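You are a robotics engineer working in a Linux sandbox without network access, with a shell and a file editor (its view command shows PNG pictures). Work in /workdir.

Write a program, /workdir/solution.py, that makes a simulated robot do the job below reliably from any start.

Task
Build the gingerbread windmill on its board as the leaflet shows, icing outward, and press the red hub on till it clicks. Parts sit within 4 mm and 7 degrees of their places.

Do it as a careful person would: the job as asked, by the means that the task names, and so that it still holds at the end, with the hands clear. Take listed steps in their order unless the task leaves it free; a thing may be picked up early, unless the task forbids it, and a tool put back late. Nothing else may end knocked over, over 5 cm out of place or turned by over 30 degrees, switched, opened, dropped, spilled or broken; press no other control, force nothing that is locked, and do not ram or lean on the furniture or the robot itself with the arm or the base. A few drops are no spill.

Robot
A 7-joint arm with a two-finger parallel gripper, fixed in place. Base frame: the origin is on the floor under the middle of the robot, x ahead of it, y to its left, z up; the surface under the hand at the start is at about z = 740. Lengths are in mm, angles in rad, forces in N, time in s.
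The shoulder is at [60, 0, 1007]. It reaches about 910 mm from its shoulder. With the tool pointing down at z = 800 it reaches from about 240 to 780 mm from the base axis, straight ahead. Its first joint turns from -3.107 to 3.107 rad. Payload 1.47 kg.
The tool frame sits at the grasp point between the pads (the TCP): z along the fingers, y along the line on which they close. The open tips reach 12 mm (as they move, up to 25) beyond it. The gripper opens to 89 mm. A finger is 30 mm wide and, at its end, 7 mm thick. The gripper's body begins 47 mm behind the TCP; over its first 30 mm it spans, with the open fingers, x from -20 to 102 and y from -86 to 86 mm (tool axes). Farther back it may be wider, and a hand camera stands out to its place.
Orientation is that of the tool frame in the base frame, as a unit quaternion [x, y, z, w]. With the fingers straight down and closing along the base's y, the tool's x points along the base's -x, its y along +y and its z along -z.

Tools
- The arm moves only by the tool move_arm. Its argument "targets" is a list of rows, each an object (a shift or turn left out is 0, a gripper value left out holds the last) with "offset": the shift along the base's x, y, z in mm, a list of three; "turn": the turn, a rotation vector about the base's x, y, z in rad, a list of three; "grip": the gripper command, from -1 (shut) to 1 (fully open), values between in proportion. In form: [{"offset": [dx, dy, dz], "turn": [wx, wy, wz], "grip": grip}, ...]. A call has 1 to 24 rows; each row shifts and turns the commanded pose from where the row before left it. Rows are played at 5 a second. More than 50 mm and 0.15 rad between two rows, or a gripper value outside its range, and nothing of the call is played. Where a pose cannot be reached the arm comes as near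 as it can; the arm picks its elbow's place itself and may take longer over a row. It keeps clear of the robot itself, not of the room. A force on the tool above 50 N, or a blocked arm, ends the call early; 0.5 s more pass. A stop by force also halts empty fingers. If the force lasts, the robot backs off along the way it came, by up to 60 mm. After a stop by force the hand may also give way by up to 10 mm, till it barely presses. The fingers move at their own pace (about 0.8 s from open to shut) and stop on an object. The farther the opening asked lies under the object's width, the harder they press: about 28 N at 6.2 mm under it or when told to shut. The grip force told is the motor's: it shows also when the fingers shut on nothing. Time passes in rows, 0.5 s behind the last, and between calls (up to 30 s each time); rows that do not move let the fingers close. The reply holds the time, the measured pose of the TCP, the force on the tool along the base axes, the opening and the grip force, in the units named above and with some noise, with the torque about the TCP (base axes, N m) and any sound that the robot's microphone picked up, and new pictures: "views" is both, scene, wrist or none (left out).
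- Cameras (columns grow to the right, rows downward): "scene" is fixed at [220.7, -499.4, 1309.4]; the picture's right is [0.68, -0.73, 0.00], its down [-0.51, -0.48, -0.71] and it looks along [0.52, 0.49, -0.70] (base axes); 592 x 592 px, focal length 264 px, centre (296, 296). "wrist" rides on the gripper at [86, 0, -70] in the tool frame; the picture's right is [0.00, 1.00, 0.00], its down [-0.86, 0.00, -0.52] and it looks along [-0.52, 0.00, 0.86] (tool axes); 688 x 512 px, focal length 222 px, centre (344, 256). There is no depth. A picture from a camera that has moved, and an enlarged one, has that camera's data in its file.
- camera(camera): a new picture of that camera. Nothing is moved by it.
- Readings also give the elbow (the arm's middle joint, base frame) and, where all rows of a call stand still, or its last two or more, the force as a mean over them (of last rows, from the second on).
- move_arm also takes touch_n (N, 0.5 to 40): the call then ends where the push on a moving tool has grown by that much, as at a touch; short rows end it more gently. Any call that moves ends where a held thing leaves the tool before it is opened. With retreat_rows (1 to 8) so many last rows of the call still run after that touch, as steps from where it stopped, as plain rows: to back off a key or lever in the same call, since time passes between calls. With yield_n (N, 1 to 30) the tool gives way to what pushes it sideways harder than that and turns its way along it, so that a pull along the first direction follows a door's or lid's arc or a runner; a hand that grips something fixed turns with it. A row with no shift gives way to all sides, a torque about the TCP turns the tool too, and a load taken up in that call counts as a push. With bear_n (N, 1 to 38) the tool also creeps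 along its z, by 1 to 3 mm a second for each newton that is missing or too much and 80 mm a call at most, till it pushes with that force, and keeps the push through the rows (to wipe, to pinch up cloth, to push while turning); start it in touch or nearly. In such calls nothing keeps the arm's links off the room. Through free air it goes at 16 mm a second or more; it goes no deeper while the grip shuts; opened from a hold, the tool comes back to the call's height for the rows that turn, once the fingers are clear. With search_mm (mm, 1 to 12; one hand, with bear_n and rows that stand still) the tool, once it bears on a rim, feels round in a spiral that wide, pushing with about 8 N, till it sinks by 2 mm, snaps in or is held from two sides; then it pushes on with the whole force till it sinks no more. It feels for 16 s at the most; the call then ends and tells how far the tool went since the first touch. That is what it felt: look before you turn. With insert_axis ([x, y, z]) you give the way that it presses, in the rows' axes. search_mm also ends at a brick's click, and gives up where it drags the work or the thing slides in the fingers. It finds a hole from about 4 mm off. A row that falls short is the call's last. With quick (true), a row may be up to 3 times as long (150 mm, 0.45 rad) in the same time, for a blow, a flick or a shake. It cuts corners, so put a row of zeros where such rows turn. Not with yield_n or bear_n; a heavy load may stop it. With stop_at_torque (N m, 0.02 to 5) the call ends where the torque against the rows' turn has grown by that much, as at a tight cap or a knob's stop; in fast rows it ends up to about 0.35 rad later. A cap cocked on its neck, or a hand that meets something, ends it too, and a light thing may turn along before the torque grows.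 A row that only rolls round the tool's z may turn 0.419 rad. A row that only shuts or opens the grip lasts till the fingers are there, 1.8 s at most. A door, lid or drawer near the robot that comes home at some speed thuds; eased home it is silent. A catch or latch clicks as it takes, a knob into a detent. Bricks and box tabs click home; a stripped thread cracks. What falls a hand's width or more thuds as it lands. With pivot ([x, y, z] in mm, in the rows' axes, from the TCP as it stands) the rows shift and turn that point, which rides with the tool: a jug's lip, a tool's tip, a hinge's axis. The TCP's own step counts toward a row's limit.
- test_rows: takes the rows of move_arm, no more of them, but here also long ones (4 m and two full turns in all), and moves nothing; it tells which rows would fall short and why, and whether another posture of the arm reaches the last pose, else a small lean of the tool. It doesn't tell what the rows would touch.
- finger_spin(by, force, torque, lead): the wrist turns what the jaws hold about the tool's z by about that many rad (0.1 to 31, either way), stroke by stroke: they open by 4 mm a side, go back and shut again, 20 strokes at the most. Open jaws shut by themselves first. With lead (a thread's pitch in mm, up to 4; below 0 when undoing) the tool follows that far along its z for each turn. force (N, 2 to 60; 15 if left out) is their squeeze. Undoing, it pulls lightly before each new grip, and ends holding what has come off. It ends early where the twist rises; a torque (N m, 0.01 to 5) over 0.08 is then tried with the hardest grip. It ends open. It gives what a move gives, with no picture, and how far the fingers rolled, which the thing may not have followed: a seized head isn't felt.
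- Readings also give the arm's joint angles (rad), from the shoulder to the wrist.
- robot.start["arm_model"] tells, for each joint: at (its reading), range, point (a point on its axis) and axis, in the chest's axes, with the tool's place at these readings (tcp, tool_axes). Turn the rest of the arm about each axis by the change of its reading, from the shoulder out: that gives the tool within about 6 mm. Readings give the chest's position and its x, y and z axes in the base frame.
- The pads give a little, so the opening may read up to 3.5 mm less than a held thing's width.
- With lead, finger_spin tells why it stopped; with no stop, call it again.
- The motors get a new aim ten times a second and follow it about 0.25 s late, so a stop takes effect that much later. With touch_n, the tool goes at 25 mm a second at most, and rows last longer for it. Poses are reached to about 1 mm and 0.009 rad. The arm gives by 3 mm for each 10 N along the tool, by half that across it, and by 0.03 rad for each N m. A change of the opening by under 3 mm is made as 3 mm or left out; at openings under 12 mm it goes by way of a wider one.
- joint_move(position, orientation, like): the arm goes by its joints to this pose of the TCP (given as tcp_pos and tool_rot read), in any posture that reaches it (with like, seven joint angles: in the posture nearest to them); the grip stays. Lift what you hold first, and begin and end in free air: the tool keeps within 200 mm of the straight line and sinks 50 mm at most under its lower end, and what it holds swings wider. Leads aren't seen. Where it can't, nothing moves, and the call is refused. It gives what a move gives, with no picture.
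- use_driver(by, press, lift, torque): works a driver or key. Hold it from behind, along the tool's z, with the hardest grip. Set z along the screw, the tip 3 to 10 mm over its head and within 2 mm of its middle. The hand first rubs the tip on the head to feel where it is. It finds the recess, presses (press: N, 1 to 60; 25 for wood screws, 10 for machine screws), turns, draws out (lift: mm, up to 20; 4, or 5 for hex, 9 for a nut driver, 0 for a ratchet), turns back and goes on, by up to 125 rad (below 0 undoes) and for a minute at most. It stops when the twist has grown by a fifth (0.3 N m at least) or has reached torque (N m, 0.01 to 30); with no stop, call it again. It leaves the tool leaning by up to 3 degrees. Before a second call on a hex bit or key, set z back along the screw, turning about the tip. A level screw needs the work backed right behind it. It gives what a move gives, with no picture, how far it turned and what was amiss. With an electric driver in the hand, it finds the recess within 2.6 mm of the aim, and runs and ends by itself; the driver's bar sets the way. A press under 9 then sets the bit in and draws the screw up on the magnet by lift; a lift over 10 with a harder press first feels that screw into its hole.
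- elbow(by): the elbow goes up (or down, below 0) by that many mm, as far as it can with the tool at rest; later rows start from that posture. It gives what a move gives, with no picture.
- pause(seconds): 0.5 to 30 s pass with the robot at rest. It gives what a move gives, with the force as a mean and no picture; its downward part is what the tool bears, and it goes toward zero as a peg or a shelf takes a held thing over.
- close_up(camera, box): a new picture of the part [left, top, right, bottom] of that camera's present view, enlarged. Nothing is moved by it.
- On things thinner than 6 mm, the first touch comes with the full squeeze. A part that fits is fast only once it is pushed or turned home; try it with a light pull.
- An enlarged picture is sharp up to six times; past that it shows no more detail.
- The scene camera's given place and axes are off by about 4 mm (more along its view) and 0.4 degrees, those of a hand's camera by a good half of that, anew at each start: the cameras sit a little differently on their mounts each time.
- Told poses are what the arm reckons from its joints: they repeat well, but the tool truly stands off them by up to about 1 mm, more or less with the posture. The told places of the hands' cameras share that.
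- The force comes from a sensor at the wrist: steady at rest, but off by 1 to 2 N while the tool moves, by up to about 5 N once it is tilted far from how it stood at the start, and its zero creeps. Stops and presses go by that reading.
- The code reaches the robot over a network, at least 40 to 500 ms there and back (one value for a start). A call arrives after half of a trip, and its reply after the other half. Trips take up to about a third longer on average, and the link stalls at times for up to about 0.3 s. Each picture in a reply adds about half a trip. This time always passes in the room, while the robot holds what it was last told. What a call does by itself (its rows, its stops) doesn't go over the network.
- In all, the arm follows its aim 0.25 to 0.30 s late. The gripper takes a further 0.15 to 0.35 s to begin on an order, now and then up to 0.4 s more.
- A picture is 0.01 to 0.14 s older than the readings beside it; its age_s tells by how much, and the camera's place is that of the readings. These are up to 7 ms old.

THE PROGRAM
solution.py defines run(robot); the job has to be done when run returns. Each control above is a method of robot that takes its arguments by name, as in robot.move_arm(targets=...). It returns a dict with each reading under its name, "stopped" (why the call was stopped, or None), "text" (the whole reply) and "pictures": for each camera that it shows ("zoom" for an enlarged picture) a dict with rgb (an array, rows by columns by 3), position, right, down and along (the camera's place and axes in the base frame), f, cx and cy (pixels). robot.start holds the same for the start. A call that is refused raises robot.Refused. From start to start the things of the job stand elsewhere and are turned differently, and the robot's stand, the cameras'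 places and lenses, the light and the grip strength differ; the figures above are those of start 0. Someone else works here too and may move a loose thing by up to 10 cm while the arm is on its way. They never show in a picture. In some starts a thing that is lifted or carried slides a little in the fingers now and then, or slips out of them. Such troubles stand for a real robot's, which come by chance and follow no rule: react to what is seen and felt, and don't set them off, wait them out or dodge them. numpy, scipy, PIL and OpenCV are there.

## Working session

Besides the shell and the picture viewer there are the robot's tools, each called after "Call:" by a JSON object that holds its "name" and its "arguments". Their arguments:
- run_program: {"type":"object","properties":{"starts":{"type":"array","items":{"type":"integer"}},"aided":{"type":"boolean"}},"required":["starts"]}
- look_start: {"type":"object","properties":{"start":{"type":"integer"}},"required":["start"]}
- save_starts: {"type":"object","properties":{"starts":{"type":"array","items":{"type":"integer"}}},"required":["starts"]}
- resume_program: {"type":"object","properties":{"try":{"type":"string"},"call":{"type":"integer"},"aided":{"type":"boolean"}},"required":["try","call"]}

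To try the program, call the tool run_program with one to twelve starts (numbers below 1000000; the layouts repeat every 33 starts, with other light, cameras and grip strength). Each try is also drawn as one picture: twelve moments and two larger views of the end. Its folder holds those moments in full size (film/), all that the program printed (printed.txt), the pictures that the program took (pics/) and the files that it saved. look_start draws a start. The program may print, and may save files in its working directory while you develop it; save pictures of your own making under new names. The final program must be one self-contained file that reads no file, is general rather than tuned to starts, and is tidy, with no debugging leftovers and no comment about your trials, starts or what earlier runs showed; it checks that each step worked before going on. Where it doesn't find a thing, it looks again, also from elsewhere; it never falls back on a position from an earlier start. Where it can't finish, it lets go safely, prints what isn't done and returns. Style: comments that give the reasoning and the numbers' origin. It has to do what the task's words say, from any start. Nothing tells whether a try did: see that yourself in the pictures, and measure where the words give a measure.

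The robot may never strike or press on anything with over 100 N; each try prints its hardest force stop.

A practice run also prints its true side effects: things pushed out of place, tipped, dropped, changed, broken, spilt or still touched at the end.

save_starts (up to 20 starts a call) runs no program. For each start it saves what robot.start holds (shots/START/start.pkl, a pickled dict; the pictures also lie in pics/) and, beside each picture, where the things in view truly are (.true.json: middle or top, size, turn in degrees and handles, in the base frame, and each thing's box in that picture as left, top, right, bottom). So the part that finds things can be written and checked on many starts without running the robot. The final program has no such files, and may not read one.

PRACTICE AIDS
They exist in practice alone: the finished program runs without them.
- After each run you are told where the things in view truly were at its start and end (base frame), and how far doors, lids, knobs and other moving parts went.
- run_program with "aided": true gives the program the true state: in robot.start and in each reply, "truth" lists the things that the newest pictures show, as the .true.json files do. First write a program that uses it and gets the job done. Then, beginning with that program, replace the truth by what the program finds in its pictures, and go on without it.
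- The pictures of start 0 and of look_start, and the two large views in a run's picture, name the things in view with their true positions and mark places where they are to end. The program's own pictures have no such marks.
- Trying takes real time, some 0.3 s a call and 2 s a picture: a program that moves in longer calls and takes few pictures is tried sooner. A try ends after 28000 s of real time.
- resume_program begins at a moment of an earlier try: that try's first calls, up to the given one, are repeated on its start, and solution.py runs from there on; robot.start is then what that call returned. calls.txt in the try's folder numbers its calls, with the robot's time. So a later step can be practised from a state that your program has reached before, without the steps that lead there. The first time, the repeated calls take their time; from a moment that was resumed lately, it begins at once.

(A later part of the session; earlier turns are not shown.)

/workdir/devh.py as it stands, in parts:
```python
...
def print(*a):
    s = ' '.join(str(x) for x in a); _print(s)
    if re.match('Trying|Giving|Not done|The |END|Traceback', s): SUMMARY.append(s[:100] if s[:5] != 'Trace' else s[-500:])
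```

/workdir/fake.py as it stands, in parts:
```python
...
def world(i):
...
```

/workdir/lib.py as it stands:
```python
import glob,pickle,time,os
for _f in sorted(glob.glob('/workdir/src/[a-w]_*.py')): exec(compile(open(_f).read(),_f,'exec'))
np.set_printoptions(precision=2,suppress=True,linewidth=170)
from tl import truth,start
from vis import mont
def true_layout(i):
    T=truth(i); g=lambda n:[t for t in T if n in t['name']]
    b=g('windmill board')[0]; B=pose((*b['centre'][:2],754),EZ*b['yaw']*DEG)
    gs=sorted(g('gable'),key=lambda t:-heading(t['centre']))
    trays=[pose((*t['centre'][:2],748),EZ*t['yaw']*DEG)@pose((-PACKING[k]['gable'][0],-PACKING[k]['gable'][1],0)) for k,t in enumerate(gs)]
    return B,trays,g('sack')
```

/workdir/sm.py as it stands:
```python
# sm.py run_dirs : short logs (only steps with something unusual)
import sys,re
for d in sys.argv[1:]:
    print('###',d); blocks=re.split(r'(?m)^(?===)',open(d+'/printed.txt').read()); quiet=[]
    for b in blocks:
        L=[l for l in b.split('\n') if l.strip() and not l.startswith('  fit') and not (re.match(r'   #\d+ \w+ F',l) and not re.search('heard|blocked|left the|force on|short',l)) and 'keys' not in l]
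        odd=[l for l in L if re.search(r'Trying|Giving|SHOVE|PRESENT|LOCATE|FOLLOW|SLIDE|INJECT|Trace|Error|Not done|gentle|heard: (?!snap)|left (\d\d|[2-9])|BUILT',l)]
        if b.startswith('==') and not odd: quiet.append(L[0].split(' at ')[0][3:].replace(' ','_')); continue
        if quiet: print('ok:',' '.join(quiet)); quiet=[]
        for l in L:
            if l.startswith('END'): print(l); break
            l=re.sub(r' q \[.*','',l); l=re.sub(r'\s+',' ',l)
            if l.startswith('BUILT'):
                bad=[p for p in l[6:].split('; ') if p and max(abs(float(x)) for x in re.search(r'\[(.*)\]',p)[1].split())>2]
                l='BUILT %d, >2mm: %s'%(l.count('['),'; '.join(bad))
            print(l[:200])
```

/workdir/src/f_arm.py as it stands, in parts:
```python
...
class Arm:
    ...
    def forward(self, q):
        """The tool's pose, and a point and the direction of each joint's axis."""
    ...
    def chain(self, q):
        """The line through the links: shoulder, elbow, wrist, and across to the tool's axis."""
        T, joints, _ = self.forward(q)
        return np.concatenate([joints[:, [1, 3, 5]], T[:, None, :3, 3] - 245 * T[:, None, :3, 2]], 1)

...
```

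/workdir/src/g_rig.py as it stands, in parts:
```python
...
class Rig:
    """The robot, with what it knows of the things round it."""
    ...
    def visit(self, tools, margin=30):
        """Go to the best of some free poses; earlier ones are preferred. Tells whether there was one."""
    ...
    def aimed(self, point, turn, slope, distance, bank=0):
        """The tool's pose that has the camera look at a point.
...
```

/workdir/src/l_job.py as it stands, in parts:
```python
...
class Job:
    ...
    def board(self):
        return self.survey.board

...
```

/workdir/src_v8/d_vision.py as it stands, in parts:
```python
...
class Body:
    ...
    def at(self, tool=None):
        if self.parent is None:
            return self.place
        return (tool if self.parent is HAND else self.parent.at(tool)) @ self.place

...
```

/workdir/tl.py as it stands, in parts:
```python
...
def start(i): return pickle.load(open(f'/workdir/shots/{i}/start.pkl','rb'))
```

```bash
cd /workdir; cat runs/046_start17/printed.txt | cut -c1-220 | head -40; tail -8 runs/046_start17/calls.txt | cut -c1-250; python3 sm.py runs/046_start0 runs/046_start9 runs/046_start12 | grep -v "TRUE" | cut -c1-150 | uniq | head -150
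```

```text
  fit1 #11 board[0.6 -2.2 -3.6 0.0 0.0 0.0] | sup board 0.64/7710 c0.94 0.4s
  fit2 #11 tray[0.9 0.5 -3.6 -0.0 -0.0 1.2] | sup tray 0.51/6400 c0.94 gable 0.63/1641 c0.74 2.0s
  fit3 #11 tray[5.8 1.5 -2.3 -0.0 -0.0 2.3] | sup tray 0.61/4375 c0.97 gable 0.50/664 c0.67 1.3s
  fit4 #12 leaflet[3.1 21.0 0.4 -0.0 -0.0 -0.9] | sup leaflet 0.59/2864 c0.96 0.8s
  fit5 #12 leaflet[-0.2 -0.2 0.2 -0.0 -0.0 0.0] | sup leaflet 0.60/2864 c0.96 0.7s
   #16 move_arm keys {'out of reach, approached as far as the arm can': "row 1 (row 1: the arm would meet the robot's body; short by 24.0 mm and 0.07 rad)"}
   #16 move_arm F [ 0.  -0.3 -0.4] open 88.8 out of reach, approached as far as the arm can: row 1 (row 1: the arm would meet the robot's body; short by 24.0 mm and 0.07 rad)
   #17 move_arm keys {'out of reach, approached as far as the arm can': "row 2 (row 2: the arm would meet the robot's body; short by 3.0 mm and 0.0 rad)"}
   #17 move_arm F [ 0.1 -0.3 -0.1] open 88.8 out of reach, approached as far as the arm can: row 2 (row 2: the arm would meet the robot's body; short by 3.0 mm and 0.0 rad)
   #18 move_arm keys {'out of reach, approached as far as the arm can': "row 1 (row 1: the arm would meet the robot's body; short by 11.0 mm and 0.017 rad)"}
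   #18 move_arm F [-0.1 -0.1  0.2] open 88.8 out of reach, approached as far as the arm can: row 1 (row 1: the arm would meet the robot's body; short by 11.0 mm and 0.017 rad)
   #19 move_arm keys {'out of reach, approached as far as the arm can': "row 1 (row 1: the arm would meet the robot's body; short by 4.0 mm and 0.0 rad)"}
   #19 move_arm F [ 0.  -0.1  0. ] open 88.8 out of reach, approached as far as the arm can: row 1 (row 1: the arm would meet the robot's body; short by 4.0 mm and 0.0 rad)
   #20 joint_move keys {'stops so far': '1, the hardest at 69 N'}
   #20 joint_move F [ 1.  -1.3  5.1] open 88.0 stops so far: 1, the hardest at 69 N | stopped: the force on the tool passed its limit at 69 N (the readings are from after the stop); the commanded p
   #21 pause keys {'stops so far': '1, the hardest at 69 N'}
   #21 pause F [ 0.4 -1.5  4.7] open 88.4 stops so far: 1, the hardest at 69 N
s)
  File "solution.py", line 1739, in calibrate
    if rig.visit([rig.aimed(middle, turn + aside, slope + lean, distance, bank)
                  for distance in (220, 280) for aside, lean in ((0, 0), (30, 0), (-30, 0), (0, 15), (0, -15))]):
  File "solution.py", line 1077, in visit
    self.travel(tools[k], q[k])
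  File "solution.py", line 1038, in travel
    self.swing(*ends[j])
  File "solution.py", line 1061, in swing
    self.swing(self.arm.forward(half[None])[0][0], half, depth + 1)
  File "solution.py", line 1061, in swing
    self.swing(self.arm.forward(half[None])[0][0], half, depth + 1)
  File "solution.py", line 1066, in swing
    raise Trouble(f"the arm was stopped on its way ({self.stopped})")
<run_path>.Trouble: the arm was stopped on its way (the force on the tool passed its limit at 69 N (the readings are from after the stop); the commanded pose is now the measured one)

BUILT 
END call 24 t 55.0
END call 24 t 55.0
                                                                                                                                                                                                                            
17 48.8 s move_arm
18 50.2 s move_arm
19 51.4 s move_arm
20 53.7 s joint_move
21 55.0 s pause
22 55.4 s camera
23 55.9 s close_up
24 56.4 s camera
### runs/046_start0
== wall at call 37 t 74
 take wall w7 g 0.00 at [ 0. 0. 93.] depth 32 cost 0.00 tilt 0
 INJECT drop wall [470. 509. 870.]
Trying again: the wall slipped out of the fingers
 LOCATE wall near [470. 508. 870.] #53
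 found at [480. 512. 769.] y [0.25 0. 0.97] z [-0.85 -0.48 0.22] tray
== wall at call 66 t 132
 take wall w7 g 0.00 at [ 0. 0. 93.] depth 32 cost 0.00 tilt 0
 INJECT drop wall [ 616. -286. 917.]
 #79 move_arm F [-0.3 0.2 -0.4] open 18.9 heard: thud
Trying again: the wall slipped out of the fingers
 LOCATE wall near [ 616. -286. 917.] #82
 found at [ 680. -401. 749.] y [-0.06 0.02 -1. ] z [ 0.51 -0.86 -0.05] None
== wall at call 95 t 199
 take wall w64 g 1.35 at [ 0. 21.85 62.13] depth 8 cost 0.36 tilt 33
 gentle 61.5 open 63.3 grip 6.1 True
 put rest cost 0.25 tilt 45
 left -0.3 open 63.3
ok: wall
== left wall at call 156 t 307
 take wall w15 g 2.65 at [-47.6 -22.99 49.54] depth 12 cost 0.54 tilt 57
 gentle 12.8 open 14.8 grip 7.6 True
 put rest cost 0.35 tilt 90
 left -0.0 open 14.8
== left wall at call 189 t 361
 take wall w7 g 1.09 at [-59.11 0. 30.82] depth 38 cost 0.06 tilt 46
 put rest cost 0.07 tilt 45
Trying again: the wall may have slid in the fingers
 PRESENT
 left 14.2 open 6.7
 PRESENT
Trying again: the wall may have slid in the fingers
 PRESENT
 left 0.6 open 6.7
== left wall at call 255 t 484
 take wall w7 g 1.30 at [-61.85 0. 67.12] depth 45 cost 0.10 tilt 60
 put left wall cost 2.23 tilt 30
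Trying again: there is no free way for the arm
 PRESENT
 left 0.5 open 6.7
== left wall at call 292 t 548
 take wall w7 g 1.30 at [-61.85 0. 67.12] depth 45 cost 0.35 tilt 60
 put left wall cost 4.23 tilt 30
Trying again: there is no free way for the arm
 PRESENT
Trying again: there is no free way for the arm
 PRESENT
Trying again: there is no free way for the arm
 PRESENT
Trying again: there is no free way for the arm
 PRESENT
 left 0.7 open 6.7
== left wall at call 339 t 621
 take wall w7 g 1.30 at [-61.85 0. 67.12] depth 45 cost 0.35 tilt 60
 put left wall cost 12.21 tilt 30
Trying again: there is no free way for the arm
 PRESENT
Trying again: there is no free way for the arm
 PRESENT
Trying again: there is no free way for the arm
 PRESENT
Trying again: there is no free way for the arm
 PRESENT
 left 1.0 open 6.3
== left wall at call 386 t 696
 take wall w7 g 1.30 at [-61.85 0. 67.12] depth 45 cost 0.34 tilt 60
 put left wall cost 20.21 tilt 30
Trying again: there is no free way for the arm
 PRESENT
 left 0.6 open 6.3
== left wall at call 421 t 754
 take wall w7 g 1.30 at [-61.85 0. 67.12] depth 45 cost 0.35 tilt 60
 put left wall cost 22.24 tilt 30
Trying again: there is no free way for the arm
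 PRESENT
Trying again: there is no free way for the arm
 PRESENT
Trying again: there is no free way for the arm
 PRESENT
 left 0.6 open 6.3
== left wall at call 464 t 823
 take wall w7 g 1.30 at [-61.85 0. 67.12] depth 45 cost 0.35 tilt 60
 put left wall cost 28.22 tilt 30
Trying again: there is no free way for the arm
 PRESENT
 left 0.6 open 6.3
== left wall at call 499 t 879
 take wall w7 g 1.30 at [-61.85 0. 67.12] depth 45 cost 0.35 tilt 60
 put left wall cost 30.23 tilt 30
Trying again: there is no free way for the arm
 PRESENT
Trying again: there is no free way for the arm
 PRESENT
 left 0.2 open 6.3
== left wall at call 538 t 944
 take wall w7 g 1.30 at [-61.85 0. 67.12] depth 45 cost 0.35 tilt 60
 put left wall cost 34.23 tilt 30
Trying again: there is no free way for the arm
 PRESENT
Trying again: there is no free way for the arm
 PRESENT
Trying again: there is no free way for the arm
 PRESENT
Trying again: there is no free way for the arm
 PRESENT
 left 0.7 open 6.3
Giving up: the left wall does not stay in its place
== gable at call 586 t 1022
Traceback (most recent call last):
 File "solution.py", line 2793, in script
 try: job.build()
 File "solution.py", line 2521, in build
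 self.carry(seats)
 File "solution.py", line 2476, in carry
 part, seat, way = self.choose(seats)
 File "solution.py", line 2666, in g
 return f(self, *a, **k)
 File "solution.py", line 2123, in choose
 seats = sorted(seats, key=lambda seat: -gap(self.seat_pose(seat), pose(self.rig.arm.shoulder))[0])
 File "solution.py", line 2123, in <lambda>
 seats = sorted(seats, key=lambda seat: -gap(self.seat_pose(seat), pose(self.rig.arm.shoulder))[0])
 File "solution.py", line 1964, in seat_pose
 real = np.vstack([apply(self.built[a].at(), contacts(seat.name, a)) for a in seat.anchors])
KeyError: 'left wall'
BUILT 1, >2mm: 
END call 588 t 1025.5
### runs/046_start9
ok: wall left_wall
== gable at call 95 t 156
 take gable w7 g 0.73 at [-24.08 0. 123.07] depth 30 cost 0.44 tilt 45
 put front gable cost 0.68 tilt 45
 left 2.3 open 6.7
 PRESENT
 left 1.2 open 6.7
ok: back_gable
== roof at call 188 t 333
 take roof w7 g 0.06 at [-8.52 0. 70.44] depth 34 cost 0.01 tilt 15
 INJECT drop roof [734. 181. 864.]
Trying again: the roof slipped out of the fingers
 LOCATE roof near [734. 180. 864.] #204
 found at [686. 175. 758.] y [0.11 0.12 0.99] z [-0.68 -0.72 0.16] tray
== roof at call 229 t 423
 take roof w7 g 0.06 at [-8.52 0. 70.44] depth 34 cost 0.00 tilt 15
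 INJECT drop roof [195. 603. 897.]
Trying again: the roof slipped out of the fingers
 LOCATE roof near [194. 603. 897.] #244
 found at [200. 604. 786.] y [ 0.69 0.72 -0. ] z [-0. 0. 1.] tray
ok: roof
== left roof at call 285 t 529
```

View /workdir/runs/046_start17/film.png

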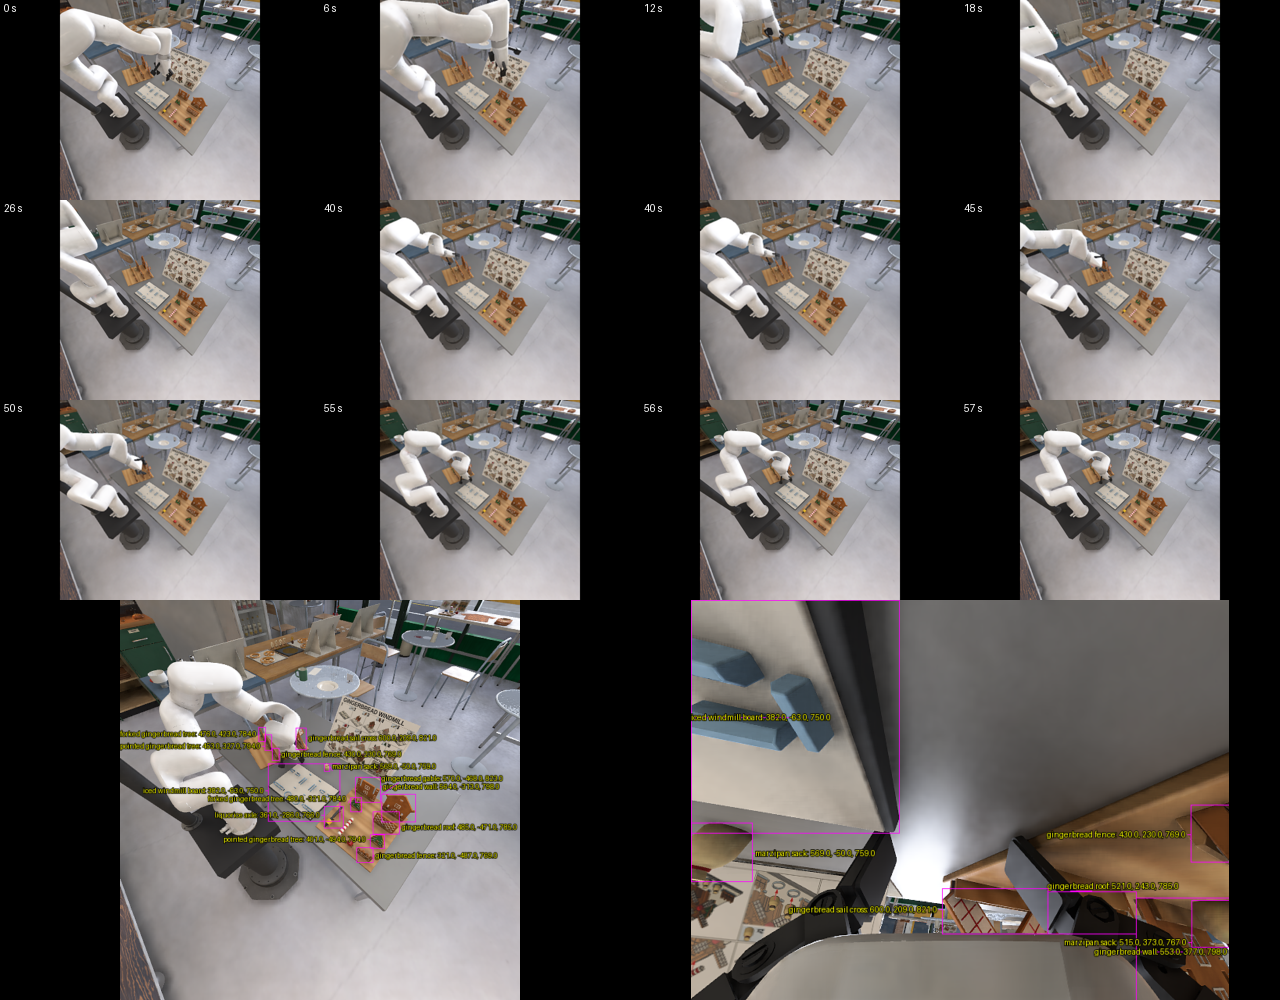

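```bash
cd /workdir && export OMP_NUM_THREADS=1; grep -c "meet the robot" runs/*/printed.txt | grep -v ":0"; grep -h "out of reach" runs/*/printed.txt | grep keys | sed 's/.*(row [0-9]*: //; s/short by.*//' | sort | uniq -c; python3 sm.py runs/046_start9 | tail -22 | cut -c1-150; python3 sm.py runs/046_start12 | cut -c1-150 | uniq | head -50
python3 - <<'E'
from fake import *
job=world(17); rig=job.rig; A=rig.arm; print(A.points.round(), A.at, np.array(start(17)['arm_model']['range']))
middle=job.board.at()[:3,3]
sw=Rig.swing
def swing(s,goal,q,depth=0):
    Q=np.linspace(s.q,q,9); ch=A.chain(Q); T=A.forward(Q)[0]
    print('swing',s.q,'->',q); print('  wrist r',np.hypot(*(ch[:,2]-A.shoulder)[:,:2].T).round(),'z',ch[:,2,2].round(),'\n  flange r',np.hypot(*(ch[:,3]-A.shoulder)[:,:2].T).round(),'z',ch[:,3,2].round()); sw(s,goal,q,depth)
Rig.swing=swing
for turn, slope, bank in ((0, 15, 0), (0, -15, 35)):
    rig.visit([rig.aimed(middle, turn + aside, slope + lean, distance, bank) for distance in (220, 280) for aside, lean in ((0, 0), (30, 0), (-30, 0), (0, 15), (0, -15))])
E
```

```text
runs/046_start17/printed.txt:8
      1 the arm is stretched; 
      4 the arm would meet the robot's body; 
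Trying again: the roof slipped out of the fingers
 LOCATE roof near [194. 603. 897.] #244
 found at [200. 604. 786.] y [ 0.69 0.72 -0. ] z [-0. 0. 1.] tray
ok: roof
== left roof at call 285 t 529
 take roof w74 g 2.15 at [-47.09 17.55 37. ] depth 6 cost 0.15 tilt 17
 gentle 72.0 open 73.6 grip 4.7 True
 put bare spot cost 0.15 tilt 15
Trying again: the roof may have slid in the fingers
 PRESENT
 left -0.2 open 73.6
== left roof at call 326 t 592
 take roof w74 g 2.34 at [-31.23 19.94 37. ] depth 8 cost 0.63 tilt 45
 gentle 72.0 open 73.3 grip 4.4 True
 put rest cost 0.16 tilt 45
 left -0.5 open 73.3
== left roof at call 363 t 650
 take roof w7 g 0.29 at [ 8.2 0. 74.2] depth 35 cost 0.27 tilt 60
 put left roof cost 0.62 tilt 38
 left 0.6 open 6.7
BUILT 6, >2mm: 
END call 395 t 702.3
### runs/046_start12
ok: wall left_wall gable front_gable
== axle at call 166 t 270
 take axle w24 g 0.32 at [ -0. -21. 16.76] depth 20 cost 0.22 tilt 9
 INJECT drop axle [ 347. -377. 841.]
Trying again: the axle slipped out of the fingers
 LOCATE axle near [ 347. -377. 841.] #182
 found at [ 362. -405. 758.] y [ 0.98 -0.19 -0.06] z [-0.03 -0.45 0.89] tray
== axle at call 195 t 316
 take axle w24 g 1.05 at [ -0. -24. 22.26] depth 14 cost 0.56 tilt 27
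Trying again: the fingers met something on their way to the axle
 LOCATE axle near [ 362. -404. 758.] #204
 found at [ 362. -405. 758.] y [ 0.98 -0.19 -0.06] z [-0.03 -0.46 0.88] tray
ok: axle
== sail at call 249 t 406
 take sail w7 g 0.23 at [-20.02 0. 41.18] depth 35 cost 0.01 tilt 15
 INJECT drop sail [568. 153. 940.]
 #262 move_arm F [ 0.3 -0.8 0.6] open 18.9 heard: thud
Trying again: the sail slipped out of the fingers
 #265 move_arm F [ 0.2 -0.4 0.5] open 16.8 out of reach, approached as far as the arm can: row 8 (row 8: the arm is stretched; short by 7.0 mm and 0.0
 LOCATE sail near [568. 153. 939.] #265
y", line 2468, in find_again
 self.survey.check_neighbours(part, self.survey.locate(part, apply(guesses[0], part.solid.middle), guesses))
 File "solution.py", line 2765, in loc2
 try: return loc(s, p, *a)
 File "solution.py", line 2666, in g
 return f(self, *a, **k)
 File "solution.py", line 2694, in loc_
 r = _loc(s, p, *a); T = p.at(); print(' found at', apply(T, p.solid.middle).round(), 'y', T[:3, 1], 'z', T[:3, 2], p.parent and p.parent.name); retur
 File "solution.py", line 1836, in locate
 spots, guesses = self.likely_spots(part.name, overview, 2, part), ()
 File "solution.py", line 1770, in likely_spots
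 while len(spots) < count and (places := hull.search(1, 0)):
 File "solution.py", line 1304, in search
 seeds = self.grid.reshape(-1, 3)[np.argsort(-evidence.ravel())[:int(2e5 / self.cell ** 3)]]
AttributeError: 'int' object has no attribute 'ravel'
== hub at call 268 t 442
 take hub w16 g 0.00 at [ 0. -8. 26.5] depth 10 cost 0.39 tilt 0
Trying again: there is no free way for the arm
== hub at call 270 t 444
 take hub w16 g 0.00 at [ 0. -8. 26.5] depth 10 cost 0.52 tilt 0
Trying again: there is no free way for the arm
== hub at call 272 t 447
 take hub w16 g 0.00 at [ 0. -8. 26.5] depth 10 cost 2.39 tilt 0
Trying again: there is no free way for the arm
== hub at call 274 t 449
 take hub w16 g 0.00 at [ 0. -8. 26.5] depth 10 cost 2.52 tilt 0
Trying again: there is no free way for the arm
== hub at call 276 t 451
 take hub w16 g 0.00 at [ 0. -8. 26.5] depth 10 cost 4.39 tilt 0
[[  60.    0. 1007.]
 [  60.    0. 1007.]
 [   8.   52. 1291.]
 [  54.   30. 1303.]
 [ 366. -127. 1270.]
 [ 366. -127. 1270.]
 [ 433. -163. 1173.]] [-0.78 -0.25  0.33  2.13  0.09  1.26  2.65] [[-3.05  3.05]
 [-2.02  2.06]
 [-3.05  3.05]
 [-0.05  3.16]
 [-3.05  3.05]
 [-1.66  3.11]
 [-3.05  3.05]]
swing [-0.79 -0.26  0.34  2.13  0.09  1.25  2.65] -> [-2.6   1.08  2.13  2.78  2.41 -0.49  2.93]
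  wrist r [331. 361. 367. 357. 337. 315. 289. 257. 217.] z [1271. 1186. 1112. 1060. 1035. 1035. 1055. 1088. 1122.] 
  flange r [407. 436. 437. 415. 378. 332. 284. 234. 182.] z [1269. 1180. 1099. 1036.  996.  985.  999. 1030. 1068.]
swing [-0.79 -0.26  0.34  2.13  0.09  1.25  2.65] -> [-1.69  0.41  1.23  2.46  1.25  0.38  2.79]
  wrist r [331. 350. 361. 367. 367. 364. 357. 348. 337.] z [1271. 1227. 1186. 1147. 1112. 1083. 1060. 1044. 1035.] 
  flange r [407. 425. 436. 440. 437. 429. 415. 398. 378.] z [1269. 1224. 1180. 1138. 1099. 1065. 1036. 1013.  996.]
swing [-1.69  0.41  1.23  2.46  1.25  0.38  2.79] -> [-2.6   1.08  2.13  2.78  2.41 -0.49  2.93]
  wrist r [337. 326. 315. 302. 289. 274. 257. 238. 217.] z [1035. 1032. 1035. 1043. 1055. 1071. 1088. 1105. 1122.] 
  flange r [378. 355. 332. 308. 284. 259. 234. 209. 182.] z [ 996.  987.  985.  989.  999. 1013. 1030. 1049. 1068.]
swing [-2.44  1.12  2.35  2.18  2.65 -1.07  2.83] -> [-0.77 -0.12  0.05  2.18  0.55  1.51 -1.12]
  wrist r [271. 335. 376. 397. 404. 405. 399. 383. 356.] z [1316. 1246. 1174. 1116. 1084. 1082. 1109. 1157. 1214.] 
  flange r [239. 301. 353. 393. 425. 449. 460. 452. 424.] z [1263. 1189. 1116. 1062. 1038. 1046. 1081. 1130. 1181.]
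swing [-2.44  1.12  2.35  2.18  2.65 -1.07  2.83] -> [-1.6   0.5   1.2   2.18  1.6   0.22  0.86]
  wrist r [271. 306. 335. 358. 376. 388. 397. 402. 404.] z [1316. 1282. 1246. 1209. 1174. 1142. 1116. 1096. 1084.] 
  flange r [239. 271. 301. 329. 353. 374. 393. 410. 425.] z [1263. 1227. 1189. 1151. 1116. 1086. 1062. 1046. 1038.]
swing [-1.6   0.5   1.2   2.18  1.6   0.22  0.86] -> [-0.77 -0.12  0.05  2.18  0.55  1.51 -1.12]
  wrist r [404. 405. 405. 403. 399. 392. 383. 371. 356.] z [1084. 1079. 1082. 1092. 1109. 1131. 1157. 1186. 1214.] 
  flange r [425. 439. 449. 457. 460. 459. 452. 440. 424.] z [1038. 1038. 1046. 1061. 1081. 1104. 1130. 1156. 1181.]
```

```bash
cd /workdir; ls; wc -l src/*.py
```

```text
a.txt
b.txt
cal0.pkl
cov.sh
cov1.py
cov2.py
cov3.py
dev2.py
devh.py
diag.txt
drops.pkl
e1.py
ed.py
fake.py
leaflets.pkl
lib.py
m.png
m2.png
mk.py
mk2.py
mont.py
o_034_start11_27.jpg
o_035_start20_23.jpg
o_035_start9_26.jpg
off.py
old
phys.py
pics
rf.py
runs
s1.py
s2.py
s3.py
s4.py
s5.py
s6.py
s7.py
s7_.py
s8.py
shots
sm.py
solution.py
src
src_v4
src_v6
src_v8
st.py
start0
t1.py
t10.py
t11.py
t12.py
t13.py
t14.py
t15.py
t16.py
t17.py
t18.py
t19.py
t2.py
t20.py
t21.py
t22.py
t23.py
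t24.py
t25.py
t26.py
t27.py
t28.py
t29.py
t3.py
t30.py
t31.py
t32.py
t33.py
t34.py
t4.py
t5.py
t6.py
t7.py
t8.py
t9.py
t9a.txt
tl.py
v
vis.py
    85 src/a_math.py
    97 src/b_solid.py
    20 src/c_tint.py
   300 src/d_vision.py
   193 src/e_kit.py
   152 src/f_arm.py
   279 src/g_rig.py
   219 src/h_find.py
   248 src/i_grasp.py
   261 src/j_survey.py
    85 src/k_seats.py
   615 src/l_job.py
    20 src/m_run.py
  2574 total
```

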